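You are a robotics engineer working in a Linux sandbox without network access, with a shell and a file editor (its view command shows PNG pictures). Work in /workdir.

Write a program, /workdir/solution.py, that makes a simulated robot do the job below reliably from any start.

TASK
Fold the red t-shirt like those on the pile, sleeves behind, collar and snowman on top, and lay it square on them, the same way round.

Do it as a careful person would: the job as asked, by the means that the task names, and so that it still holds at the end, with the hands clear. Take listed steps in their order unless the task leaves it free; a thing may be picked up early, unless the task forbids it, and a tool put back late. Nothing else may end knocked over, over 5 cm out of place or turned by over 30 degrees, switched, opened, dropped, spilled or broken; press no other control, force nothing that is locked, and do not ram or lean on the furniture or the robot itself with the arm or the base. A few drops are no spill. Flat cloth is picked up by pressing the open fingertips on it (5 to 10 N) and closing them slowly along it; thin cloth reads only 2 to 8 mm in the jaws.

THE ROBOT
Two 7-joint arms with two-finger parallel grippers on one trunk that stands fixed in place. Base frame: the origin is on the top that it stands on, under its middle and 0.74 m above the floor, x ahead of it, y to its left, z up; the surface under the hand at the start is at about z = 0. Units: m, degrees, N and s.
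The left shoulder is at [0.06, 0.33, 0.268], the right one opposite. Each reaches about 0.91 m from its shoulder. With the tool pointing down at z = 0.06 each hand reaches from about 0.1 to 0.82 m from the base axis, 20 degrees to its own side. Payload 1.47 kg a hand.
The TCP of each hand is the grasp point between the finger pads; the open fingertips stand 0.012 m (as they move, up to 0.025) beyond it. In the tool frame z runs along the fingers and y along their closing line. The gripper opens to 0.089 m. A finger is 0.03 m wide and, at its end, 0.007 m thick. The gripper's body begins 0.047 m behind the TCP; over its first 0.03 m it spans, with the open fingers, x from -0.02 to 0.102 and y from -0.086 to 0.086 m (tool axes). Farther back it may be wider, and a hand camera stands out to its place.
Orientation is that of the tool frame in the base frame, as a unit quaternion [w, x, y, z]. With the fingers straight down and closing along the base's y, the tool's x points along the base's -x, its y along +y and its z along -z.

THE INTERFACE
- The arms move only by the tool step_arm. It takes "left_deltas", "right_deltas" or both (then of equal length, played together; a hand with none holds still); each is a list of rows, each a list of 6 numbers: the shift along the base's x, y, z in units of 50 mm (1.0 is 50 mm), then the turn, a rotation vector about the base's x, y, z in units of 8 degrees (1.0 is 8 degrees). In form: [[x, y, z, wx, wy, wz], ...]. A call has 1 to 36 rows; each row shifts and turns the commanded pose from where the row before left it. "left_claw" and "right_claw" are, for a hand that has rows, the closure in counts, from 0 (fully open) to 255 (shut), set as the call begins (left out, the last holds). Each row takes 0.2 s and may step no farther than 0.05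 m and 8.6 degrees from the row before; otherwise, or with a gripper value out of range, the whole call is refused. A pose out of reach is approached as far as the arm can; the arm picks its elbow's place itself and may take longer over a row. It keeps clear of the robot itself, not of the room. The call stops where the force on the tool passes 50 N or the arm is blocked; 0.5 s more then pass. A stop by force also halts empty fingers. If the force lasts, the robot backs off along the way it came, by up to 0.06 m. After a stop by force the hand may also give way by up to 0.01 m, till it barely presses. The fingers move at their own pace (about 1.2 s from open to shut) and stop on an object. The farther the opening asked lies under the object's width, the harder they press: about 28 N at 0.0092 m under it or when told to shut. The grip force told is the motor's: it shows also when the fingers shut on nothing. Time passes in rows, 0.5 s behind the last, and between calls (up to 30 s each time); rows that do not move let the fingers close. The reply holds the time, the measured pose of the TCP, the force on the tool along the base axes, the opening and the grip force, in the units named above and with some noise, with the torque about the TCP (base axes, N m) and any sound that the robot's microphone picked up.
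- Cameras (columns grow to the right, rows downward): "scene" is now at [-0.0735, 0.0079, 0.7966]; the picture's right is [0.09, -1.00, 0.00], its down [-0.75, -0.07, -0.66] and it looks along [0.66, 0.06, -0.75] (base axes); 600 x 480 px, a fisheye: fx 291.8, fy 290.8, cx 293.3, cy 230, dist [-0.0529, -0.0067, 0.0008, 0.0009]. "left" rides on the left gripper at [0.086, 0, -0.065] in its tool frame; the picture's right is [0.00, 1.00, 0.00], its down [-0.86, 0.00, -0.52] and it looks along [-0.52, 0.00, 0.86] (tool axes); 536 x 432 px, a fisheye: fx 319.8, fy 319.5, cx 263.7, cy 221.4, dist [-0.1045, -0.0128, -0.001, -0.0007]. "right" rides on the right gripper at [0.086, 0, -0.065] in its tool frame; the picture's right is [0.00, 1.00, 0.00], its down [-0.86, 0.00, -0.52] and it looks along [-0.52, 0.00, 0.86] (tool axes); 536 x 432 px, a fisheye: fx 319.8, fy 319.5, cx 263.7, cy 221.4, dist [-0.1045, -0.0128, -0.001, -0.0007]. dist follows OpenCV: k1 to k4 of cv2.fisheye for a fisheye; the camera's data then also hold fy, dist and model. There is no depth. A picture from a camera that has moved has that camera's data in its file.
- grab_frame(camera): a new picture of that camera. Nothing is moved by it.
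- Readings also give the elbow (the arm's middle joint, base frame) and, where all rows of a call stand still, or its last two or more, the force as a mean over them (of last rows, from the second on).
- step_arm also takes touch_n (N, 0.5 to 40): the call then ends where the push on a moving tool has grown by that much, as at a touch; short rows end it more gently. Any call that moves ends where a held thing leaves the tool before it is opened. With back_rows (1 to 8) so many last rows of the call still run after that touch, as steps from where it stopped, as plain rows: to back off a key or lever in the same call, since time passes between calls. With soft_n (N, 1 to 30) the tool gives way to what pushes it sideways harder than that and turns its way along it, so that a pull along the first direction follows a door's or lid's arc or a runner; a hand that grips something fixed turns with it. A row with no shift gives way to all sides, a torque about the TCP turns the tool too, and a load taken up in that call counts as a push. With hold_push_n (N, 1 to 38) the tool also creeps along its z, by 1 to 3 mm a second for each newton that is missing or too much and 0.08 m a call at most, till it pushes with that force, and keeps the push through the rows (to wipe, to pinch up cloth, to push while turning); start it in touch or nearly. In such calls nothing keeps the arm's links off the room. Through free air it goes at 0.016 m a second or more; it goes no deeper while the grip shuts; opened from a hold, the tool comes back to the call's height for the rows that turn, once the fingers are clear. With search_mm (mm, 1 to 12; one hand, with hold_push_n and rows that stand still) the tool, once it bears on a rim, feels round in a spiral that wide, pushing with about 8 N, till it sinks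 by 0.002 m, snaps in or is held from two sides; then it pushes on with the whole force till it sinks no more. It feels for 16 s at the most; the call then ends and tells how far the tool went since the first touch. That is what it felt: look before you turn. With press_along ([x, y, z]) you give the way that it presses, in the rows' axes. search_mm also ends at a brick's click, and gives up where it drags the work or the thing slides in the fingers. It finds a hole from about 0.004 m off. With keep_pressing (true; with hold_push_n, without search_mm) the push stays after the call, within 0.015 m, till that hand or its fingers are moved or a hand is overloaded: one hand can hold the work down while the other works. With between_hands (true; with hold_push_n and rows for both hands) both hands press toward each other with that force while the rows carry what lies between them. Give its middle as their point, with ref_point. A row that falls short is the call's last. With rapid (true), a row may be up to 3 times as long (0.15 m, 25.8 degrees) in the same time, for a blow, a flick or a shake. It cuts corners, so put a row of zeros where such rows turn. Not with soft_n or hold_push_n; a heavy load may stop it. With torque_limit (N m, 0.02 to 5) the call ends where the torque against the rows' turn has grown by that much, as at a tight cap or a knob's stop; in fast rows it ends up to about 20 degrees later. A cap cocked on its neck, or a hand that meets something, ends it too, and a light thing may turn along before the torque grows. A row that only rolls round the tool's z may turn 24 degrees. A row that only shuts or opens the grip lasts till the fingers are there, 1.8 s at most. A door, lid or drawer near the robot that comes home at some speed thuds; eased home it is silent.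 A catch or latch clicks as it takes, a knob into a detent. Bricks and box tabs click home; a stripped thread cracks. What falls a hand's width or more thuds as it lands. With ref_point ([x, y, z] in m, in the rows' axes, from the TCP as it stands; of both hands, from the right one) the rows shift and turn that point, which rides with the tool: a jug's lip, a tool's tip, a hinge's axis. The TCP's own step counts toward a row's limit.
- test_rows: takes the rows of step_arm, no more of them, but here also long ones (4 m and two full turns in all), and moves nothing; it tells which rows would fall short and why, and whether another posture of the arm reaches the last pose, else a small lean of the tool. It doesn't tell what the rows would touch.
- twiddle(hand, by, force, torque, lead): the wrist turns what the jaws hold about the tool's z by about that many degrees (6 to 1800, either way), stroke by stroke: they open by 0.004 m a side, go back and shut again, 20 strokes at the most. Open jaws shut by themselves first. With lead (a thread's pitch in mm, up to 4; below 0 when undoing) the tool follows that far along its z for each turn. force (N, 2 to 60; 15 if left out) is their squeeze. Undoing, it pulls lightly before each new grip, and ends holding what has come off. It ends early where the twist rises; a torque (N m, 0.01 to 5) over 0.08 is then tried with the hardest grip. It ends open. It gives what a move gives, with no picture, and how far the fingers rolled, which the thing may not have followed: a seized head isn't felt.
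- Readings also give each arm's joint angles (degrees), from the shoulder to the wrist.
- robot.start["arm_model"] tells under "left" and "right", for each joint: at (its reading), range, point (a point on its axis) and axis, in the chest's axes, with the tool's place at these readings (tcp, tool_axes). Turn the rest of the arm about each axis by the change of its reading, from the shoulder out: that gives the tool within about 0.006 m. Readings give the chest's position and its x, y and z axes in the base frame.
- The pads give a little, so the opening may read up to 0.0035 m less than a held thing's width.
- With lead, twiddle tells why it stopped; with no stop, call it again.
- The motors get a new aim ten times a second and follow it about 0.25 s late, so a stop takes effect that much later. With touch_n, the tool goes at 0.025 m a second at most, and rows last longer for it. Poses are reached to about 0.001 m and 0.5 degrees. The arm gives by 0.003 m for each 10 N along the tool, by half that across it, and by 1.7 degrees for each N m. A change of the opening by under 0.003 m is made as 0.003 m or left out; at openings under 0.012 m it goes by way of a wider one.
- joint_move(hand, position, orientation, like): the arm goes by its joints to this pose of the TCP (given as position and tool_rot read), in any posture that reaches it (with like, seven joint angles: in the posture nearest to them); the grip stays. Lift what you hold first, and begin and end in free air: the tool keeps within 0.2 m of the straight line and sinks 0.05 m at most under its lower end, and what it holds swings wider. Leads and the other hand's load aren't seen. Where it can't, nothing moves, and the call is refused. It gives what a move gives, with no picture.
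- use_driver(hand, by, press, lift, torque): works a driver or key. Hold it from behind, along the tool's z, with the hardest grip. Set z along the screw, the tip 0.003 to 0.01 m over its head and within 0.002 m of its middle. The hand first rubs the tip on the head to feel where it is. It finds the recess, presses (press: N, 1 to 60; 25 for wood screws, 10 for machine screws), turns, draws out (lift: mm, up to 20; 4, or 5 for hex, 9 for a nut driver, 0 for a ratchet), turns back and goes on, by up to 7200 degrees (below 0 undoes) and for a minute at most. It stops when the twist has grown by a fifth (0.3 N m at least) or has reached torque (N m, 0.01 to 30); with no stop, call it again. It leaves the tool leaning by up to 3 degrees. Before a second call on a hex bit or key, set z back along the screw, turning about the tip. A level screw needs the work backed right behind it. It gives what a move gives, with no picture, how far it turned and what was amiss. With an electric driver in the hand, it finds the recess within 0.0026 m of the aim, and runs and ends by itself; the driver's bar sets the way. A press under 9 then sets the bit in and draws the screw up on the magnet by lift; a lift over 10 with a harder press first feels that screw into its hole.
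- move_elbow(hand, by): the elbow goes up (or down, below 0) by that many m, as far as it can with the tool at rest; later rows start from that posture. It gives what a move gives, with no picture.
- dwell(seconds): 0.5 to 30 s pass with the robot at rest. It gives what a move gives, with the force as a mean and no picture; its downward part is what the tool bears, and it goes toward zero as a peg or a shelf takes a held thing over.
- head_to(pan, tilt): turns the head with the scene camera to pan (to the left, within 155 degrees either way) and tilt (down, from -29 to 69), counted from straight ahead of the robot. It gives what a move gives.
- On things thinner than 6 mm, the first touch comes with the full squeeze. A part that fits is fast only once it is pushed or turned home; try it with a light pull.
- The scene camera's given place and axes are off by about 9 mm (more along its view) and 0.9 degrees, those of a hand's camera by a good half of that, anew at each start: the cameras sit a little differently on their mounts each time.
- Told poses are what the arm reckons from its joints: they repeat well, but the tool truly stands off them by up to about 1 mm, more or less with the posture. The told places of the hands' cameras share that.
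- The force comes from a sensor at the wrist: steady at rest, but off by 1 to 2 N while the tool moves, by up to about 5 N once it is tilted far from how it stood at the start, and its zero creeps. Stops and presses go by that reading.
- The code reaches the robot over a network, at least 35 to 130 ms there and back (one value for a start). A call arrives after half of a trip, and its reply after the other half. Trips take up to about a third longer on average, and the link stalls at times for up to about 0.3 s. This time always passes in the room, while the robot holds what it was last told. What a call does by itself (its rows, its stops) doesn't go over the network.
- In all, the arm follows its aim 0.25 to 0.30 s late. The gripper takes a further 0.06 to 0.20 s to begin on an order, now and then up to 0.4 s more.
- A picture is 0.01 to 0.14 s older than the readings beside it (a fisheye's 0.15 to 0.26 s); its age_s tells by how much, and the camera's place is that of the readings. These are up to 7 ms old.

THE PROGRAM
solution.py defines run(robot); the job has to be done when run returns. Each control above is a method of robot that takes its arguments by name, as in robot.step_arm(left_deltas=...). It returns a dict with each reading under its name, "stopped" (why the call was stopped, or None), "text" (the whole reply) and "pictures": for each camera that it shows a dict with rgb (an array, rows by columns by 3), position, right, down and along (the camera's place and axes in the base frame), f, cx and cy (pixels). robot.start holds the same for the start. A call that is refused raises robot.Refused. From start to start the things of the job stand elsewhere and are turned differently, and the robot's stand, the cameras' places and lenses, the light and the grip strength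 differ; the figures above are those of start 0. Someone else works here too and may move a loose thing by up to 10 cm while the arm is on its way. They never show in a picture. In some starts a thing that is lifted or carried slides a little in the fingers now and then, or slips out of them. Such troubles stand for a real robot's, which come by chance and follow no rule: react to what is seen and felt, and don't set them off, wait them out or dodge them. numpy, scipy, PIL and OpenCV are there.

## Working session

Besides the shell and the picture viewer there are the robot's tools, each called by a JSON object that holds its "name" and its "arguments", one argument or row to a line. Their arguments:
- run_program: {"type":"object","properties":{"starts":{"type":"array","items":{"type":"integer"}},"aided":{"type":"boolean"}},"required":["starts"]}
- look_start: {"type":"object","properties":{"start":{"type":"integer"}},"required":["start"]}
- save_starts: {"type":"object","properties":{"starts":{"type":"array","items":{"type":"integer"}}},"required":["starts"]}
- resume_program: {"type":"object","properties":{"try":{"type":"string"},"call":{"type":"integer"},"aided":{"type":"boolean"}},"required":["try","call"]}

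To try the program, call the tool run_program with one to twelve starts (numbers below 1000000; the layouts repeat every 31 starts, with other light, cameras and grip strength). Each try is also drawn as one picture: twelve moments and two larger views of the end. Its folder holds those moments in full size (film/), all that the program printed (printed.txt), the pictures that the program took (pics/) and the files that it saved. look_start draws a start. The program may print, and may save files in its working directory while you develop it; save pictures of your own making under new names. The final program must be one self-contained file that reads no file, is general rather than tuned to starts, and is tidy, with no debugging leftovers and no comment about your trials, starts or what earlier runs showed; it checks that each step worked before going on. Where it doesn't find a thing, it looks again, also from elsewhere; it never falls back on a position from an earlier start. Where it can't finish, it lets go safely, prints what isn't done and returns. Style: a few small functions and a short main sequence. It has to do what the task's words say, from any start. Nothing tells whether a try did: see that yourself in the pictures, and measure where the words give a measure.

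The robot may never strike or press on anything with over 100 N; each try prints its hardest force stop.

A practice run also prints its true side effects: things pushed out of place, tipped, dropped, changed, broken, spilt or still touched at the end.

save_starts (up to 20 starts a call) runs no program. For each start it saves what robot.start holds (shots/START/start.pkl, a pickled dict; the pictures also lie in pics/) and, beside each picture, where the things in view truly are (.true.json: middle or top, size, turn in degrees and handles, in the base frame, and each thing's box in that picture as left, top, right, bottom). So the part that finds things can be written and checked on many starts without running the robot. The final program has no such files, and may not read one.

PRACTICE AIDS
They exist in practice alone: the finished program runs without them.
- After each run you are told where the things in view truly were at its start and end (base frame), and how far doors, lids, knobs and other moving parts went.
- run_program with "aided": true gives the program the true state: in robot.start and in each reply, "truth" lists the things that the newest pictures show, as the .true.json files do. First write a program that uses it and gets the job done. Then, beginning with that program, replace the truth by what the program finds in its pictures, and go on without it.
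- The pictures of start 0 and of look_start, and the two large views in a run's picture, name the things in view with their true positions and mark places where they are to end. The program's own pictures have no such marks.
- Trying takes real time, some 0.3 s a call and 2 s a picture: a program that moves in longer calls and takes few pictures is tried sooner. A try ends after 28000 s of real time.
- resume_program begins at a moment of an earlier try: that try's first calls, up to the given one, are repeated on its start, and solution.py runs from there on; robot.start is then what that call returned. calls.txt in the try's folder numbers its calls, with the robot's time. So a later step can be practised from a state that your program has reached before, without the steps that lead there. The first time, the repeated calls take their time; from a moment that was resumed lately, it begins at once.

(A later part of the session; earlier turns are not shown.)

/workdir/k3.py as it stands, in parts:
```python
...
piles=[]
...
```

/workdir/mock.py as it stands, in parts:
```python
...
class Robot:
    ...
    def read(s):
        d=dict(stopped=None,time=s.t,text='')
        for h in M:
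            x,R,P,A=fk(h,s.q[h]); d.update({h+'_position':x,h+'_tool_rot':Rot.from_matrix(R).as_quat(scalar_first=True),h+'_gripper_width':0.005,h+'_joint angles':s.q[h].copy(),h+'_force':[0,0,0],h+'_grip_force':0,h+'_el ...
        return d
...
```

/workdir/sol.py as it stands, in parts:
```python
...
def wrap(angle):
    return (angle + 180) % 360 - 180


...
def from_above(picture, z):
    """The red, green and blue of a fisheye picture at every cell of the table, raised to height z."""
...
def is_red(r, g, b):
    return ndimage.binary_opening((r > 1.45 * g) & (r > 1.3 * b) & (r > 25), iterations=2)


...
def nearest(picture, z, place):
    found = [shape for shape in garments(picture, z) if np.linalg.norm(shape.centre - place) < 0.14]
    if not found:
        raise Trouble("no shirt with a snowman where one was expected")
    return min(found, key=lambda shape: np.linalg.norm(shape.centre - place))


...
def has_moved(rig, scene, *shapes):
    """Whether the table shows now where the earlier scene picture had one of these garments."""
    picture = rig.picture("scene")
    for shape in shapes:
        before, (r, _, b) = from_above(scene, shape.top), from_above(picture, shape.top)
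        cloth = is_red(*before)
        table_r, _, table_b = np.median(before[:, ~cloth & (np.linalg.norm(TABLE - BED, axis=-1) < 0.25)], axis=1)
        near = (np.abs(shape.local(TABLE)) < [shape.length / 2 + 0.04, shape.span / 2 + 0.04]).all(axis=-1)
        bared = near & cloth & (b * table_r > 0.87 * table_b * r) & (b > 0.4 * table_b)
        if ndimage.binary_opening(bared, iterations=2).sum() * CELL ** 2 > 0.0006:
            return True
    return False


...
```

View /workdir/tmp/s.png

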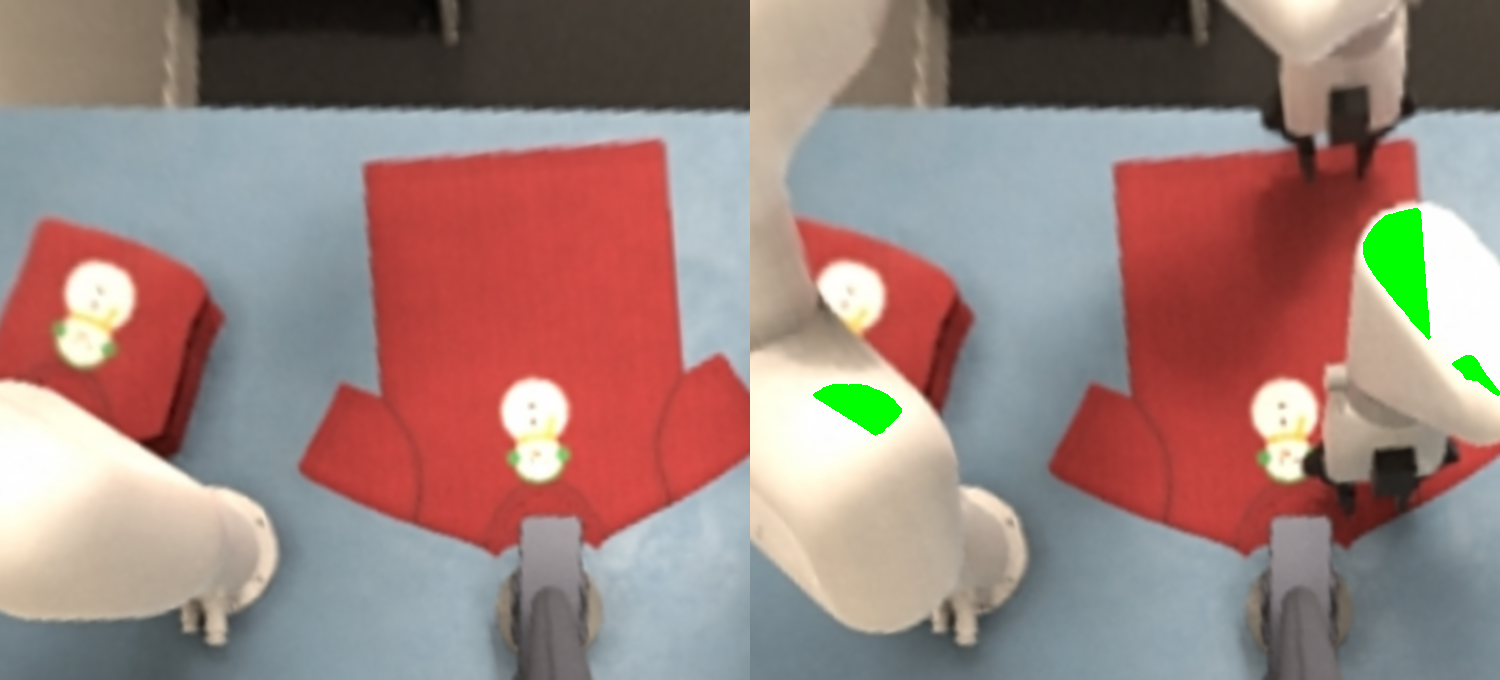

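```bash
cd /workdir && cat > hm3.py <<'E'
import glob,sys,numpy as np,sol,geo,cv2,pickle,os
from scipy import ndimage
from multiprocessing import Pool
from k3 import piles
def load(f):
    p=geo.load(f)
    for k in ('position','right','down','along','dist'): p[k]=np.array(p[k])
    return p
ring=np.linalg.norm(sol.TABLE-sol.BED,axis=-1)<0.25
def rule(now,tab,k,hi):
    r,_,b=now; return (b*tab[0]>k*tab[2]*r)&(b>0.4*tab[2])&(r<hi*tab[0])
def one(d):
    fs=sorted(glob.glob(d+'/pics/*scene.png'))[1:]
    if d.endswith('1024'): fs=fs[:2]; pairs=[(0,1,0.003)]
    elif len(fs) in (5,6): pairs=[(0,1,0.003),(2,3,0.012),(2,3,0.055),(2,4,0.055)]
    else: return
    P=[load(f) for f in fs[:5]]; c=np.array(piles[int(d.split('start')[1])%31][0]); out=[]
    for cast in ((1,1,1),(1.25,1.12,1.0),(0.9,1.0,1.15)):
      row=np.zeros(4); sens=[]
      for i,j,z in pairs:
        f=lambda p:sol.from_above(dict(p,rgb=np.clip(p['rgb']*np.array(cast),0,255).astype(np.uint8)),z)
        before,now=f(P[i]),f(P[j]); cloth=sol.is_red(*before); tab=np.median(before[:,~cloth&ring],axis=1)
        near=(np.linalg.norm(sol.TABLE-c,axis=-1)<0.17) if z>0.05 else (np.abs(sol.TABLE-[0.27,0])<[0.24,0.28 if z<0.01 else 0.13]).all(-1)
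        row=np.maximum(row,[ndimage.binary_opening(near&cloth&rule(now,tab,k,hi),iterations=2).sum() for k,hi in ((0.87,99),(0.87,1.2),(0.83,1.2),(0.9,1.2))])
        band=near&ndimage.binary_dilation(cloth,iterations=30)&~ndimage.binary_dilation(cloth,iterations=6)
        sens.append([rule(before,tab,k,hi)[band].mean() for k,hi in ((0.87,99),(0.87,1.2),(0.9,1.2))])
      out.append([tab[2]/tab[0],tab[0],*row,*np.min(sens,0)])
    return d,np.array(out)
if __name__=='__main__':
    ds=[d for r in ('049','050','051','053','054','055','056','057','058','059','067','069','070') for d in sorted(glob.glob(f'runs/{r}_start*'))]
    R=[x for x in Pool(os.cpu_count()).map(one,ds) if x]; A=np.array([x[1] for x in R]); print(len(R),'tries')
    for c,name in enumerate(('as is','warmer+brighter','cooler')):
        a=A[:,c]; print(name,'b/r min %.2f'%a[:,0].min(),'table r max %d'%a[:,1].max(),'| false alarms (>600) old,new,k.83,k.9:',(a[:,2:6]>600).sum(0),'max area',a[:,2:6].max(0),'| table recognised, median/min',np.round(np.median(a[:,6:],0),2),np.round(a[:,6:].min(0),2))
    for i in np.argsort(A[:,0,0])[:5]: print(R[i][0],np.round(A[i,0],2).tolist())
    for i in np.argsort(-A[:,1,3])[:4]: print('warm',R[i][0],np.round(A[i,1],2).tolist())
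E
time python3 hm3.py
```

```text
149 tries
as is b/r min 1.10 table r max 190 | false alarms (>600) old,new,k.83,k.9: [1 0 0 0] max area [5943.    0.  220.    0.] | table recognised, median/min [0.77 0.76 0.75] [0.55 0.55 0.53]
warmer+brighter b/r min 0.89 table r max 237 | false alarms (>600) old,new,k.83,k.9: [131   4   4   4] max area [ 9156.  8737. 11169.  8118.] | table recognised, median/min [0.8  0.78 0.76] [0.57 0.57 0.57]
cooler b/r min 1.38 table r max 170 | false alarms (>600) old,new,k.83,k.9: [0 0 0 0] max area [  0.   0. 475.   0.] | table recognised, median/min [0.72 0.72 0.7 ] [0.49 0.49 0.47]
runs/069_start1024 [1.1, 169.91, 5943.0, 0.0, 0.0, 0.0, 0.95, 0.9, 0.86]
runs/054_start94 [1.14, 138.77, 0.0, 0.0, 0.0, 0.0, 0.58, 0.58, 0.57]
runs/057_start153 [1.18, 132.75, 0.0, 0.0, 0.0, 0.0, 0.83, 0.78, 0.74]
runs/067_start1046 [1.18, 142.49, 84.0, 0.0, 13.0, 0.0, 0.71, 0.71, 0.7]
runs/059_start957 [1.2, 124.77, 0.0, 0.0, 0.0, 0.0, 0.82, 0.81, 0.79]
warm runs/067_start1034 [0.98, 222.62, 8737.0, 8737.0, 10101.0, 8118.0, 0.97, 0.97, 0.92]
warm runs/051_start78 [1.03, 236.34, 6036.0, 6036.0, 11169.0, 4922.0, 0.96, 0.96, 0.95]
warm runs/053_start78 [1.03, 237.21, 5932.0, 5932.0, 10937.0, 4861.0, 0.96, 0.96, 0.95]
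warm runs/049_start78 [1.04, 235.69, 5849.0, 5849.0, 10058.0, 5009.0, 0.96, 0.96, 0.95]
real	2m42.888s
user	5m10.245s
sys	0m6.056s
```

```bash
cd /workdir && python3 - <<'E'
s=open('sol.py').read()
old='''        bared = near & cloth & (b * table_r > 0.87 * table_b * r) & (b > 0.4 * table_b)
        if ndimage.binary_opening(bared, iterations=2)'''
new='''        bluish = (b * table_r > 0.87 * table_b * r) & (b > 0.4 * table_b)
        glaring = r > min(1.2 * table_r, 240)  # an overexposed arm has no hue to tell it by
        if ndimage.binary_opening(near & cloth & bluish & ~glaring, iterations=2)'''
assert old in s
open('sol.py','w').write(s.replace(old,new))
E
sed -i 's/&(r<hi\*tab\[0\])/\&(r<=(min(hi*tab[0],240) if hi<9 else 999))/' hm3.py; python3 hm3.py | head -3 | cut -c1-170
cat > lm.py <<'E'
import glob,numpy as np,sol,geo,os
from multiprocessing import Pool
from k3 import piles
def load(f):
    p=geo.load(f)
    for k in ('position','right','down','along','dist'): p[k]=np.array(p[k])
    return p
casts=((1,1,1),(1.25,1.12,1.0),(0.88,1.0,1.15),(0.9,1.08,0.95),(0.6,0.6,0.6),(1.3,1.3,1.3))
def one(d):
    if 'does not lie' in open(d+'/printed.txt').read(): return
    fs=sorted(glob.glob(d+'/pics/*left.png')); c=np.array(piles[int(d.split('start')[1])%31][0])
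    out=[]
    flat=next(f for f in fs[1:] if load(f)['right'][0]*load(fs[-1])['right'][0]<0)
    for f,z,place in ((flat,0.003,np.array([0.26,-0.02])),(fs[-2],0.07,c)):
        p=load(f); ref=None; row=[]
        for cast in casts:
            try:
                g=sol.nearest(dict(p,rgb=np.clip(p['rgb']*np.array(cast),0,255).astype(np.uint8)),z,place); ref=ref or g
                row.append(1000*max(np.linalg.norm(g.centre-ref.centre),abs(g.span-ref.span),abs(g.length-ref.length),abs(sol.wrap(g.yaw-ref.yaw))/300))
            except Exception as e: row.append(999)
        out.append(row)
    return d,np.max(out,0)
if __name__=='__main__':
    ds=[d for r in ('053','054','055','056','057','058','059','067','069','070') for d in sorted(glob.glob(f'runs/{r}_start*'))]
    R=[x for x in Pool(os.cpu_count()).map(one,ds) if x]; A=np.array([x[1] for x in R]); print(len(R))
    for k,c in enumerate(casts): print(c,'lost',(A[:,k]==999).sum(),'off>6mm',((A[:,k]>6)&(A[:,k]<999)).sum(),'median %.1f'%np.median(A[:,k]),[R[i][0][5:] for i in np.flatnonzero(A[:,k]>6)][:6])
E
python3 lm.py
```

```text
149 tries
as is b/r min 1.10 table r max 190 | false alarms (>600) old,new,k.83,k.9: [1 0 0 0] max area [5943.    0.  220.    0.] | table recognised, median/min [0.77 0.76 0.75] [0
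warmer+brighter b/r min 0.89 table r max 237 | false alarms (>600) old,new,k.83,k.9: [131   0   0   0] max area [9156.    0.  125.    0.] | table recognised, median/min [
112
(1, 1, 1) lost 0 off>6mm 0 median 0.0 []
(1.25, 1.12, 1.0) lost 0 off>6mm 0 median 1.9 []
(0.88, 1.0, 1.15) lost 0 off>6mm 0 median 3.0 []
(0.9, 1.08, 0.95) lost 0 off>6mm 4 median 2.1 ['055_start108', '057_start153', '059_start957', '069_start1035']
(0.6, 0.6, 0.6) lost 0 off>6mm 0 median 0.1 []
(1.3, 1.3, 1.3) lost 0 off>6mm 0 median 0.1 []
```

```bash
cd /workdir && cp sol.py sol_v11.py && cp sol.py solution.py && wc -l solution.py && cat solution.py
```

```text
498 solution.py
"""Fold the red t-shirt and lay it square on the pile.

The shirt is lifted by its right fold line and laid down in a Z, which leaves both sides and sleeves beneath it.
The strip that remains is lifted by its middle and laid on the pile with the collar half on top.
A light stroke then straightens that half if it lies askew.
"""
from contextlib import suppress
from dataclasses import dataclass, replace

import cv2
import numpy as np
from scipy import ndimage
from scipy.spatial.transform import Rotation

HANDS = ("left", "right")
SHOULDER = {"left": np.array([0.06, 0.33, 0.268]), "right": np.array([0.06, -0.33, 0.268])}
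UPPER_ARM, FOREARM, WRIST_REACH = 0.298, 0.351, 0.63
WRIST_ROOM = 0.2  # how far the left wrist may go outward from its shoulder
FINGERTIP = 0.025  # the shut fingertips stand this far beyond the TCP
CAMERA_IN_TOOL = np.array([0.086, 0.0, -0.065])
CAMERA_AXES = ("right", "down", "along")
CELL = 0.001
TABLE = np.stack(np.meshgrid(np.arange(-0.08, 0.6, CELL), np.arange(-0.5, 0.65, CELL), indexing="ij"), -1)
LOOKOUTS = np.array([[0.3, 0.0], [0.33, 0.3], [0.33, 0.42], [0.35, -0.12]])
BED = np.array([0.272, 0.012])  # where both hands reach all of the shirt
FLARE = 0.011  # a strip grows this much wider when it is folded in half
TAPER = np.array([0.0, 0.01])  # the right fold line runs this far inward at the shoulder and the hem, to hide the hem
PRESS = 7  # N, for pinching up flat cloth
GRIPS = (0.047, -0.049)  # the hands hold a strip this near its axis, so that each catches a sleeve as well
PINCH_TILTS, CARRY_TILTS = (-11, 20), (-20, 33)  # of the left and the right hand, across a strip
STROKE = 2.5  # N, enough to draw the top of a folded shirt along but not the pile
ROUNDS = 6


class Trouble(Exception):
    """A step did not work."""


# ---------------------------------------------------------------- geometry

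@dataclass
class Garment:
    """An outline seen from above; u runs from the collar to the hem or fold, v to the left of that."""
    centre: np.ndarray
    yaw: float
    length: float = 0.0
    width: float = 0.0
    span: float = 0.0
    motif: np.ndarray = None
    collar: np.ndarray = None
    top: float = 0.0

    def at(self, u, v, z=0.0):
        c, s = np.cos(np.radians(self.yaw)), np.sin(np.radians(self.yaw))
        return np.array([self.centre[0] + c * u - s * v, self.centre[1] + s * u + c * v, z])

    def local(self, points):
        c, s = np.cos(np.radians(self.yaw)), np.sin(np.radians(self.yaw))
        return (np.asarray(points)[..., :2] - self.centre) @ np.array([[c, -s], [s, c]])


def wrap(angle):
    return (angle + 180) % 360 - 180


def tool(heading, tilt=0.0, roll=0.0):
    """Fingers down, camera side toward heading; tilt points them that way, roll to the left of it."""
    return Rotation.from_euler("ZXY", [heading, roll, -tilt], degrees=True) * Rotation.from_euler("X", 180, degrees=True)


def by_tips(point, rotation):
    """The pose that puts the shut fingertips on a point."""
    return point - rotation.apply([0, 0, FINGERTIP]), rotation


def wrist(hand, pose):
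    """The wrist's place, seen from the shoulder, at a pose of the tool."""
    along = pose[1].apply([0, 0, 1])
    gap = pose[0] - 0.247 * along - SHOULDER[hand]
    across = gap - (gap @ along) * along
    return gap - 0.076 * across / np.linalg.norm(across)


def elbow_up(hand, pose):
    """Rough joint angles for a pose, with the elbow right above the line from shoulder to wrist."""
    sign, (x, y, z), side = -1 if hand == "left" else 1, wrist(hand, pose), pose[1].apply([1, 0, 0])
    reach = np.linalg.norm([x, y, z])
    bearing, heading, rise, lift, bend = np.degrees([
        np.arctan2(y, x), np.arctan2(side[1], side[0]), np.arcsin(z / reach),
        np.arccos(np.clip((UPPER_ARM ** 2 + reach ** 2 - FOREARM ** 2) / (2 * UPPER_ARM * reach), -1, 1)),
        np.arccos(np.clip((UPPER_ARM ** 2 + FOREARM ** 2 - reach ** 2) / (2 * UPPER_ARM * FOREARM), -1, 1))])
    shoulder, elbow = 80 - rise - lift, 203 - bend
    return np.array([sign * bearing, shoulder, 0, elbow, 0, 180 - shoulder - elbow, wrap(sign * (bearing - heading))]).tolist()


# ---------------------------------------------------------------- seeing

def from_above(picture, z):
    """The red, green and blue of a fisheye picture at every cell of the table, raised to height z."""
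    rays = np.dstack([TABLE, np.full(TABLE.shape[:2], z)]) - picture["position"]
    x, y, depth = (rays @ picture[axis] for axis in CAMERA_AXES)
    radius = np.hypot(x, y) + 1e-9
    angle = np.arctan2(radius, depth)
    bent = np.where(angle < 1.3, angle * (1 + np.polyval([*picture["dist"][::-1], 0], angle ** 2)), 9.0)
    column, row = picture["cx"] + picture["f"] * bent * x / radius, picture["cy"] + picture["fy"] * bent * y / radius
    view = cv2.remap(picture["rgb"], column.astype(np.float32), row.astype(np.float32), cv2.INTER_LINEAR)
    return cv2.GaussianBlur(view.astype(np.float32), (0, 0), 1).transpose(2, 0, 1)


def is_red(r, g, b):
    return ndimage.binary_opening((r > 1.45 * g) & (r > 1.3 * b) & (r > 25), iterations=2)


def outline(points, motif, yaw):
    """Fit a mirror axis to the points of a garment, starting from a rough yaw."""
    shape = Garment(points.mean(axis=0), yaw, motif=motif)
    for _ in range(4):
        u, v = shape.local(points).T
        stations = np.linspace(u.min() + 0.2 * np.ptp(u), u.max() - 0.08 * np.ptp(u), 30)
        cuts = [v[np.abs(u - station) < 2 * CELL] for station in stations]
        low, high = np.array([(cut.min(), cut.max()) for cut in cuts]).T
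        width = np.median((high - low)[15:])
        plain = np.abs(high - low - width) <= max(0.01, np.median(np.abs(high - low - width)))
        slope, offset = np.polyfit(stations[plain], (low + high)[plain] / 2, 1)
        far = np.median([u[np.abs(v - k * width) < 2 * CELL].max(initial=0) for k in np.linspace(-0.3, 0.3, 7)])
        shape = replace(shape, centre=shape.at((u.min() + far) / 2, offset)[:2], length=far - u.min(),
                        yaw=wrap(shape.yaw + np.degrees(np.arctan(slope))), width=width, span=np.ptp(v))
    return shape


def garments(picture, z):
    """Every red garment with a snowman on top, taken to lie at height z."""
    r, g, b = from_above(picture, z)
    red = is_red(r, g, b)
    labels = ndimage.label(red)[0]
    found = []
    for label in 1 + np.flatnonzero(np.bincount(labels.ravel())[1:] * CELL ** 2 > 0.01):
        body = ndimage.binary_fill_holes(labels == label)
        holes, count = ndimage.label(body & ~red)
        if not count:
            continue
        snowman = ndimage.binary_fill_holes(holes == 1 + np.bincount(holes.ravel())[1:].argmax())
        earmuffs = snowman & (g > 1.15 * r) & (g > 1.1 * b)
        if snowman.sum() * CELL ** 2 < 0.002 or earmuffs.sum() < 10:
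            continue
        motif = TABLE[snowman].mean(axis=0)
        axis = np.linalg.eigh(np.cov(TABLE[snowman].T))[1][:, 1]
        axis *= np.sign(axis @ (motif - TABLE[earmuffs].mean(axis=0)))
        shape = outline(TABLE[body], motif, np.degrees(np.arctan2(axis[1], axis[0])))
        found.append(replace(shape, collar=motif - axis * (shape.local(motif)[0] + shape.length / 2), top=z))
    return found


def nearest(picture, z, place):
    found = [shape for shape in garments(picture, z) if np.linalg.norm(shape.centre - place) < 0.14]
    if not found:
        raise Trouble("no shirt with a snowman where one was expected")
    return min(found, key=lambda shape: np.linalg.norm(shape.centre - place))


def parallax(pictures, z, place, leeway):
    """The shift of the camera, along the columns of leeway(picture), that makes all views agree on the snowman's place."""
    motifs = [nearest(picture, z, place).motif for picture in pictures]
    terms = []
    for picture, motif in zip(pictures, motifs):
        slope, shifts = (motif - picture["position"][:2]) / (z - picture["position"][2]), leeway(picture)
        terms.append(np.c_[np.eye(2), np.outer(slope, shifts[2]) - shifts[:2]])
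    fit = np.linalg.lstsq(np.vstack(terms), np.concatenate(motifs), rcond=None)[0]
    if np.abs(np.vstack(terms) @ fit - np.concatenate(motifs)).max() > 0.005 or np.abs(fit[2:]).max() > 0.05:
        raise Trouble("the views of a shirt disagree")
    return fit[2:]


def camera_axes(picture):
    return np.array([picture[axis] for axis in CAMERA_AXES]).T


# ---------------------------------------------------------------- moving

class Rig:
    """The robot with its latest readings."""

    def __init__(self, robot):
        self.robot, self.now = robot, robot.start
        self.camera_error = np.zeros(3)
        self.trail = []  # the poses passed since the cloth was pinched

    def call(self, name, **arguments):
        try:
            self.now = getattr(self.robot, name)(**arguments)
        except self.robot.Refused as refusal:
            raise Trouble(f"{name} was refused: {refusal}") from refusal
        if self.now["stopped"]:
            raise Trouble(f"{name} was stopped: {self.now['stopped']}")

    def pose(self, hand):
        return np.array(self.now[hand + "_position"]), Rotation.from_quat(self.now[hand + "_tool_rot"], scalar_first=True)

    def picture(self, camera):
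        picture = self.robot.grab_frame(camera=camera)["pictures"][camera]
        if camera == "left":
            picture["position"] = picture["position"] + camera_axes(picture) @ self.camera_error
        return picture

    def move(self, *poses, step=0.025, claw=None):
        """Go through poses, each a dict from hand to (position, rotation)."""
        last = {hand: self.pose(hand) for hand in poses[0]}
        rows = {hand: [] for hand in last}
        for pose in poses:
            legs = {hand: (pose[hand][0] - last[hand][0], (pose[hand][1] * last[hand][1].inv()).as_rotvec(degrees=True))
                    for hand in last}
            count = 1 + int(max(max(np.linalg.norm(a) / step, np.linalg.norm(b) / 8) for a, b in legs.values()))
            for hand, (shift, turn) in legs.items():
                rows[hand] += [(np.r_[shift / 0.05, turn / 8] / count).tolist()] * count
            last = pose
        claws = {} if claw is None else {hand + "_claw": claw for hand in rows}
        for first in range(0, len(next(iter(rows.values()))), 36):
            self.call("step_arm", **{hand + "_deltas": rows[hand][first:first + 36] for hand in rows}, **claws)
        if max(np.linalg.norm(self.pose(hand)[0] - last[hand][0]) for hand in last) > 0.015:
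            raise Trouble("a hand fell short of its aim")
        if self.trail:
            self.trail += poses

    def stay(self, rows, claw=None, **options):
        claws = {} if claw is None else {hand + "_claw": claw for hand in HANDS}
        self.call("step_arm", **{hand + "_deltas": [[0] * 6] * rows for hand in HANDS}, **claws, **options)

    def swing(self, hand, pose):
        """Go by the joints to a pose in free air, with the elbow up and so clear of the wall behind."""
        self.call("joint_move", hand=hand, position=pose[0].tolist(),
                  orientation=pose[1].as_quat(scalar_first=True).tolist(), like=elbow_up(hand, pose))

    def pinch(self):
        """Press the open fingertips of both hands on the cloth and shut them along it."""
        self.stay(7, hold_push_n=PRESS, press_along=[0, 0, -1])
        self.stay(1, claw=255, hold_push_n=PRESS, press_along=[0, 0, -1])
        self.check_hold()
        self.trail = [{hand: self.pose(hand) for hand in HANDS}]

    def check_hold(self):
        if min(self.now[hand + "_gripper_width"] for hand in HANDS) < 0.0015:
            raise Trouble("a hand holds no cloth")

    def release(self):
        self.trail = []
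        self.stay(1, claw=170)


def park(rig):
    """Take both hands out of the scene camera's view of the table, and open them."""
    rig.swing("right", (np.array([0.36, -0.3, 0.27]), tool(0)))
    rig.swing("left", (np.array([0.42, 0.08, 0.33]), tool(90)))
    rig.stay(1, claw=0)


def let_go(rig):
    """Take what the hands hold back the way it came, open them and rise."""
    for pose in rig.trail[::-1]:
        with suppress(Trouble):
            rig.move(pose)
    with suppress(Trouble):
        rig.release()
    poses = {hand: rig.pose(hand) for hand in HANDS}
    with suppress(Trouble):
        rig.move({hand: (np.r_[place[:2], max(place[2], 0.18)], rotation) for hand, (place, rotation) in poses.items()})


# ---------------------------------------------------------------- looking

def look_down(rig, place, height, heading=90, roll=0):
    """A picture by the left hand's camera from above a place."""
    rotation = tool(heading, 20, roll)
    rig.swing("left", (np.r_[place, height] - rotation.apply(CAMERA_IN_TOOL), rotation))
    rig.call("dwell", seconds=0.5)
    return rig.picture("left")


def search(rig, scene, z, wanted, name):
    """A rough outline of a garment, from the scene picture or else from one lookout of the hand after another."""
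    for lookout in (None, *LOOKOUTS):
        picture = scene if lookout is None else look_down(rig, lookout, 0.46, roll=15)
        for shape in filter(wanted, garments(picture, z)):
            return shape
    raise Trouble(f"the {name} was not found")


def calibrate(rig, scene):
    """Learn how far the hand's camera sits from its told place, from three views of the flat shirt."""
    place = search(rig, scene, 0.003, lambda shape: shape.length > 0.3, "shirt").centre
    views = (-90, 0), (90, 0.16), (90, 0)
    pictures = [look_down(rig, place + [0, shift], 0.48, heading) for heading, shift in views]
    rig.camera_error += parallax(pictures, 0.003, place, camera_axes)


def measure_pile(rig, place, top=0.05):
    """The pile's outline and height, from two views."""
    pictures = [look_down(rig, place + shift, 0.44, roll=20) for shift in ([0.06, -0.09], [0.05, 0.04])]
    top -= parallax(pictures, top, place, lambda picture: np.eye(3)[:, 2:])[0]
    return replace(nearest(pictures[1], top - 0.008, place), top=top)


def find_pile(rig, scene):
    rough = search(rig, scene, 0.05, lambda shape: shape.length < 0.3 and np.linalg.norm(shape.centre - BED) > 0.12, "pile")
    return measure_pile(rig, rough.centre)


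def find_shirt(rig, scene, pile):
    rough = search(rig, scene, 0.003, lambda shape: np.linalg.norm(shape.centre - pile.centre) > 0.12, "shirt")
    return nearest(look_down(rig, rough.centre, 0.48), 0.003 if rough.span > 0.3 else 0.012, rough.centre)


def has_moved(rig, scene, *shapes):
    """Whether the table shows now where the earlier scene picture had one of these garments."""
    picture = rig.picture("scene")
    for shape in shapes:
        before, (r, _, b) = from_above(scene, shape.top), from_above(picture, shape.top)
        cloth = is_red(*before)
        table_r, _, table_b = np.median(before[:, ~cloth & (np.linalg.norm(TABLE - BED, axis=-1) < 0.25)], axis=1)
        near = (np.abs(shape.local(TABLE)) < [shape.length / 2 + 0.04, shape.span / 2 + 0.04]).all(axis=-1)
        bluish = (b * table_r > 0.87 * table_b * r) & (b > 0.4 * table_b)
        glaring = r > min(1.2 * table_r, 240)  # an overexposed arm has no hue to tell it by
        if ndimage.binary_opening(near & cloth & bluish & ~glaring, iterations=2).sum() * CELL ** 2 > 0.0006:
            return True
    return False


# ---------------------------------------------------------------- folding

def lengthwise(frame, v, z, lean=0, taut=1):
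    """Both hands on a line along a shirt, the right at the shoulder and the left at the hem.

    v and z are given for both or for each. taut spreads the hands, so that the cloth hangs flat; lean turns the
    fingers toward the cloth that trails them.
    """
    v, z = np.broadcast_to(v, 2), np.broadcast_to(z, 2)
    shoulder, hem = 0.045 - frame.length / 2, frame.length / 2 - 0.025 + 0.003 * taut
    return {"right": (frame.at(shoulder, v[0], z[0]), tool(frame.yaw, -15, 12 * lean)),
            "left": (frame.at(hem, v[1], z[1]), tool(frame.yaw, 10 * taut, 30 * lean))}


def crosswise(frame, u, z, roll=0, tilts=CARRY_TILTS):
    """The fingertips of both hands on a line across a strip.

    The left hand tilts less where its wrist would near the side wall; the right rolls less where its reach demands it.
    """
    heading = frame.yaw + 90
    lefts = (by_tips(frame.at(u, GRIPS[0], z), tool(heading, eased, roll)) for eased in range(tilts[0], 6))
    rights = (by_tips(frame.at(u, GRIPS[1], z - 0.002), tool(heading, tilts[1], eased)) for eased in np.arange(roll, -31, -1))
    left = next((pose for pose in lefts if wrist("left", pose)[1] < WRIST_ROOM), None)
    right = next((pose for pose in rights if np.linalg.norm(wrist("right", pose)) < WRIST_REACH), None)
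    if not (left and right):
        raise Trouble("the pile is out of the hands' reach")
    return {"left": left, "right": right}


def lift_by_side(rig, scene, shirt, width):
    """Pinch the flat shirt at both ends of its right fold line and begin to raise it."""
    crease = 0.004 - width / 2 + TAPER
    for hand in HANDS:
        rig.swing(hand, lengthwise(shirt, crease, 0.14, taut=0)[hand])
    rig.move(lengthwise(shirt, crease, 0.034, taut=0), claw=135)
    if has_moved(rig, scene, shirt):
        raise Trouble("the shirt has been moved")
    rig.pinch()
    rig.move(lengthwise(shirt, crease, 0.05, taut=0), lengthwise(shirt, crease + 0.03, 0.12))
    rig.check_hold()


def lay_in_z(rig, shirt, width):
    """Drag the left side down flat going left, then lay the body over it going right, drawing the right side in beneath."""
    bed, hanging = replace(shirt, centre=BED, yaw=0.0), (shirt.span + width) / 2
    end, body = 0.01 - width / 2 + TAPER, width - TAPER
    upright = body + 0.029
    turn = end + upright
    rig.move(lengthwise(bed, -0.04, 0.22), lengthwise(bed, turn - 0.25, hanging + 0.02))
    rig.check_hold()
    rig.move(lengthwise(bed, turn, upright), step=0.015)
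    rig.move(lengthwise(bed, turn - 0.51 * body, 0.83 * body, lean=1), lengthwise(bed, turn - 0.82 * body, 0.075, lean=1),
             lengthwise(bed, end, 0.045, lean=1), step=0.015)
    rig.check_hold()
    rig.release()
    rig.move(lengthwise(bed, end - 0.015, 0.085, lean=1), lengthwise(bed, end, 0.16))


def lift_by_middle(rig, scene, strip, pile):
    """Pinch the strip across its middle and begin to raise it; the growing tilt keeps its sides from swinging out."""
    fold = 0.005
    above, on, off = (crosswise(strip, fold, z, tilts=PINCH_TILTS) for z in (0.075, 0.011, 0.025))
    rig.swing("left", (strip.at(fold, 0.12, 0.16), tool(strip.yaw + 90, -5)))
    rig.swing("right", crosswise(strip, fold, 0.137, tilts=(0, 10))["right"])
    rig.move(above, on, claw=0)
    if has_moved(rig, scene, strip, pile):
        raise Trouble("the shirt or the pile has been moved")
    rig.pinch()
    rig.move(off, crosswise(strip, fold, 0.095), step=0.02)
    rig.check_hold()


def route(strip, pile):
    """The poses that take the hanging strip from above its place to above the pile's collar edge."""
    def station(share, u, roll):
        frame = replace(strip, centre=strip.centre + share * (pile.centre - strip.centre),
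                        yaw=strip.yaw + share * wrap(pile.yaw - strip.yaw))
        return crosswise(frame, u, pile.top + strip.length / 2 + 0.005, roll)

    edge = 0.01 - pile.length / 2
    return [station(0, 0.008, 0), station(0.4, 0, 28), station(0.8, edge / 2, 55), station(1, edge, 55)]


def carry(rig, scene, strip, pile):
    """Take the strip to the pile; if that has been moved meanwhile, go back, look and aim anew. Give the pile."""
    rig.move(*route(strip, pile))
    if has_moved(rig, scene, pile):
        rig.move(*reversed(route(strip, pile)))
        before, after = (nearest(picture, pile.top, pile.centre) for picture in (scene, rig.picture("scene")))
        pile = replace(pile, centre=pile.centre + after.motif - before.motif)
        rig.move(*route(strip, pile))
    rig.check_hold()
    return pile


def lay_on_pile(rig, pile):
    """Lower the hanging ends at the pile's collar edge and drape the strip over it in an arc to the opposite edge."""
    edge, end = -pile.length / 2, pile.length / 2 - 0.032
    with suppress(Trouble):  # beside the left shoulder the hands may have to stop a little short of the edge
        rig.move(*(crosswise(pile, edge - 0.0155, pile.top + z, 55) for z in (0.17, 0.14)), step=0.012)
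    arc = [crosswise(pile, edge + 0.14 * np.sin(a), pile.top + 0.02 + 0.125 * np.cos(a), 55 - 20 * np.sin(a))
           for a in np.radians([10, 30, 50, 70])]
    rig.move(*arc, crosswise(pile, end, pile.top + 0.025, 35), step=0.012)
    rig.check_hold()
    rig.release()
    rig.move(crosswise(pile, end + 0.02, pile.top + 0.065, 35), crosswise(pile, end + 0.005, pile.top + 0.125, 20), step=0.02)
    rig.move({"right": (np.array([0.35, -0.05, 0.25]), tool(90, 20))}, step=0.04)


def straighten(rig, pile, shift):
    """Lay the left fingertips lightly on a shoulder and draw it outward, which smooths the top and shifts the collar."""
    def tips(v, z, roll):
        return by_tips(pile.at(0.04 - pile.length / 2, v, pile.top + z), tool(pile.yaw + 90, 5, roll))

    start = np.sign(shift) * 0.035
    slide = np.r_[(pile.at(0, shift) - pile.at(0, 0)) / 0.05, 0, 0, 0] / 5
    rig.swing("left", tips(start, 0.12, 50))
    rig.stay(1, claw=255)
    rig.move({"left": tips(start, 0.03, 35)})
    rig.call("step_arm", left_deltas=[[0] * 6] * 20 + [slide.tolist()] * 5, hold_push_n=STROKE, press_along=[0, 0, -1])
    rig.move({"left": tips(start + shift, 0.12, 50)})
    rig.stay(1, claw=0)


def finish(rig, pile):
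    """Check the grown pile, straighten its top if the collar lies to one side, and tell the outcome."""
    stack = measure_pile(rig, pile.centre, pile.top)
    if stack.top < pile.top + 0.01:
        raise Trouble("the pile has not grown")
    skew = pile.local(stack.collar)[1]
    if 0.012 < abs(skew) < 0.05:
        try:
            straighten(rig, pile, -0.75 * skew)
        except Trouble:
            let_go(rig)
        stack = measure_pile(rig, pile.centre, pile.top)
    excess = max(stack.length - pile.length, stack.span - pile.span, abs(pile.local(stack.collar)[1]))
    if excess > 0.025:
        print(f"Not done: the shirt lies folded on the pile, but is out of square by {100 * excess:.1f} cm.")
    else:
        print("Done: the shirt lies folded on the pile.")


def run(robot):
    """In each round, look at the shirt and the pile and take the step that the shirt's shape calls for."""
    rig = Rig(robot)
    for _ in range(ROUNDS):
        try:
            rig.call("head_to", pan=10, tilt=65)
            park(rig)
            scene = rig.picture("scene")
            if not rig.camera_error.any():
                calibrate(rig, scene)
            pile = find_pile(rig, scene)
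            shirt = find_shirt(rig, scene, pile)
            if shirt.length > 1.8 * pile.length and shirt.span > 2.2 * pile.span:
                lift_by_side(rig, scene, shirt, pile.span - FLARE)
                lay_in_z(rig, shirt, pile.span - FLARE)
            elif shirt.length > 1.8 * pile.length and shirt.span < 1.3 * pile.span:
                lift_by_middle(rig, scene, shirt, pile)
                pile = carry(rig, scene, shirt, pile)
                lay_on_pile(rig, pile)
                park(rig)
                return finish(rig, pile)
            else:
                raise Trouble("the shirt lies neither flat nor as a straight strip")
        except Trouble as trouble:
            print("Trouble:", trouble)
            let_go(rig)
    with suppress(Trouble):
        park(rig)
    print("Not done: the shirt does not lie folded on the pile.")
```

```bash
cd /workdir && cat ev2.py && echo ------- && cat ev3.py && ls
```

```text
"""final outline against the pile's outline, both from the program's own view; python3 ev2.py NNN.. (last batch drawn to tmp/e.png)"""
import sys,glob,json,numpy as np,cv2,geo,sol
from k3 import piles
from scipy import ndimage
s=np.arange(0.15,-0.15,-0.001); U,V=np.meshgrid(s,s,indexing='ij')
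def view(p,c,al,z):
    R=np.array([[np.cos(np.radians(al)),-np.sin(np.radians(al))],[np.sin(np.radians(al)),np.cos(np.radians(al))]])
    uv=geo.project(p,np.dstack([np.stack([U,V],-1)@R.T+c,np.full_like(U,z)])).astype(np.float32)
    im=cv2.remap(p['rgb'],uv[...,0],uv[...,1],cv2.INTER_CUBIC)
    r,g,b=cv2.GaussianBlur(im.astype(np.float32),(0,0),1).transpose(2,0,1)
    red=sol.is_red(r,g,b); lab=ndimage.label(red)[0]; body=ndimage.binary_fill_holes(lab==1+np.bincount(lab[100:200,100:200].ravel())[1:].argmax())
    h=ndimage.label(body&~red)[0]; sn=ndimage.binary_fill_holes(h==1+np.bincount(h.ravel())[1:].argmax())
    return im,body,sn,r
def one(d):
    n=int(d.split('start')[1]); c,al=piles[n%31]; c=np.array(c); fs=sorted(glob.glob(d+'/pics/*left.png'))
    pos=lambda f:np.array(json.load(open(f[:-3]+'json'))['position'])
    last=geo.load(fs[-1]); first=geo.load(min(fs[:9],key=lambda f:np.linalg.norm(pos(f)-last['position'])))
    _,b0,s0,_=view(first,c,al,0.056); im,b1,s1,r=view(last,c,al,0.074)
    box=lambda b:np.array([V[b].max(),-V[b].min(),U[b].max(),-U[b].min()])*1000
    e=box(b1)-box(b0)
    rows=[k for k in range(300) if b1[k].sum()>120]; rows=rows[10:-5]
    l=np.array([V[k][b1[k]].max() for k in rows])*1000; rr=np.array([-V[k][b1[k]].min() for k in rows])*1000
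    out=max(l.max()-np.median(l),rr.max()-np.median(rr))
    rect=cv2.minAreaRect(np.c_[U[b1],V[b1]].astype(np.float32)*1000); fill=b1.sum()/np.prod(rect[1])
    def yaw(sn): w=np.linalg.eigh(np.cov(np.c_[U[sn],V[sn]].T))[1][:,1]; return np.degrees(np.arctan(w[1]/w[0]))
    m=ndimage.binary_erosion(b1&~ndimage.binary_dilation(s1,iterations=5),iterations=8)&(U>U[b1].min()+0.055)
    sm=ndimage.gaussian_filter(r*m,2)/np.maximum(ndimage.gaussian_filter(m*1.0,2),1e-3); lo=ndimage.gaussian_filter(r*m,15)/np.maximum(ndimage.gaussian_filter(m*1.0,15),1e-3)
    rough=100*np.std((sm/np.maximum(lo,1))[m])
    mv=1000*(V[s1].mean()-(V[b1].max()+V[b1].min())/2)
    cv2.drawContours(im,cv2.findContours(b0.astype(np.uint8),cv2.RETR_EXTERNAL,cv2.CHAIN_APPROX_NONE)[0],-1,(255,255,0),1)
    cv2.putText(im,d[5:],(3,14),0,0.5,(255,255,255),1)
    return im,np.r_[e,e[0]+e[1],e[2]+e[3],out,100*fill,mv,yaw(s1)-yaw(s0),rough]
if __name__=='__main__':
  quiet='-q' in sys.argv
  print('        left right fold collar dW dL stick fill motif yaw rough')
  for pat in [a for a in sys.argv[1:] if a!='-q']:
    A=[];ims=[]
    for d in sorted(glob.glob(f'runs/{pat}_start*'),key=lambda d:int(d.split('start')[1])):
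        t=open(d+'/printed.txt').read()
        if 'does not lie' in t: print(d,'failed'); continue
        im,a=one(d); A.append(a); ims.append(im)
        if not quiet: print(d[5:].replace('_start','_').ljust(7),*['%d'%round(x) for x in a[:-1]],'%.1f'%a[-1])
    A=np.array(A); print(pat,'mean',*['%.1f'%x for x in A.mean(0)],'| sd',*['%.1f'%x for x in A.std(0)],'| stick>15:',int((A[:,6]>15).sum()),'>12:',int((A[:,6]>12).sum()),'max edge %d'%np.abs(A[:,:4]).max())
  while len(ims)%4: ims.append(ims[0]*0)
  geo.save('tmp/e.png',np.vstack([np.hstack(ims[i:i+4]) for i in range(0,len(ims),4)]))
-------
"""both final views, rectified at the height of the hem layer, with the pile's outline"""
import sys,glob,json,numpy as np,cv2,geo,sol
from k3 import piles
from ev2 import view,U,V
def one(d,z):
    n=int(d.split('start')[1]); c,al=piles[n%31]; c=np.array(c); fs=sorted(glob.glob(d+'/pics/*left.png'))
    pos=lambda f:np.array(json.load(open(f[:-3]+'json'))['position'])
    out=[]
    for f in fs[-2:]:
        last=geo.load(f); first=geo.load(min(fs[:9],key=lambda g:np.linalg.norm(pos(g)-last['position'])))
        _,b0,_,_=view(first,c,al,0.05); im,b1,s1,r=view(last,c,al,z)
        box=lambda b:np.array([V[b].max(),-V[b].min(),U[b].max(),-U[b].min()])*1000
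        cv2.drawContours(im,cv2.findContours(b0.astype(np.uint8),cv2.RETR_EXTERNAL,cv2.CHAIN_APPROX_NONE)[0],-1,(255,255,0),1)
        cv2.putText(im,d[5:],(3,14),0,0.5,(255,255,255),1)
        out.append((im,box(b1),box(b0)))
    return out
if __name__=='__main__':
    ims=[]
    for d in sorted(glob.glob(f'runs/{sys.argv[1]}_start*'),key=lambda d:int(d.split('start')[1])):
        o=one(d,0.06); ims+=[o[0][0],o[1][0]]
        print(d[5:],'| from right:',np.round(o[0][1]-o[0][2]).astype(int),'| from left:',np.round(o[1][1]-o[1][2]).astype(int), 'pile',np.round(o[0][2]).astype(int))
    while len(ims)%4: ims.append(ims[0]*0)
    geo.save('tmp/e3.png',np.vstack([np.hstack(ims[i:i+4]) for i in range(0,len(ims),4)]))
__pycache__
bp.sh
bt.sh
build.py
bx.sh
cfg.py
co.py
col.py
cor.py
dry.py
e1.py
e2.py
e3.py
e4.py
e5.py
e_a.py
e_b.py
e_c.py
e_d.py
e_fin.py
e_pat.py
e_st.py
e_top.py
ev.py
ev2.py
ev3.py
exp.py
fp.py
geo.py
gf.py
gw.py
harness.py
hm.py
hm2.py
hm3.py
k2.py
k3.py
k4.py
k5.py
k6.py
k7.py
kin.py
lib.py
lm.py
mk.sh
mo.py
mock.py
mont.py
nk.py
off.py
pics
pr.py
ps.py
q.py
runs
shots
side.sh
sol.py
sol10.py
sol_v1.py
sol_v10.py
sol_v11.py
sol_v2.py
sol_v3.py
sol_v4.py
sol_v5.py
sol_v6.py
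sol_v7.py
sol_v8.py
sol_v9.py
solution.py
st.py
start0
strips.py
sv.py
tk.py
tmp
ts.py
tv.py
uv.py
v1.py
v2.py
xs.py
```

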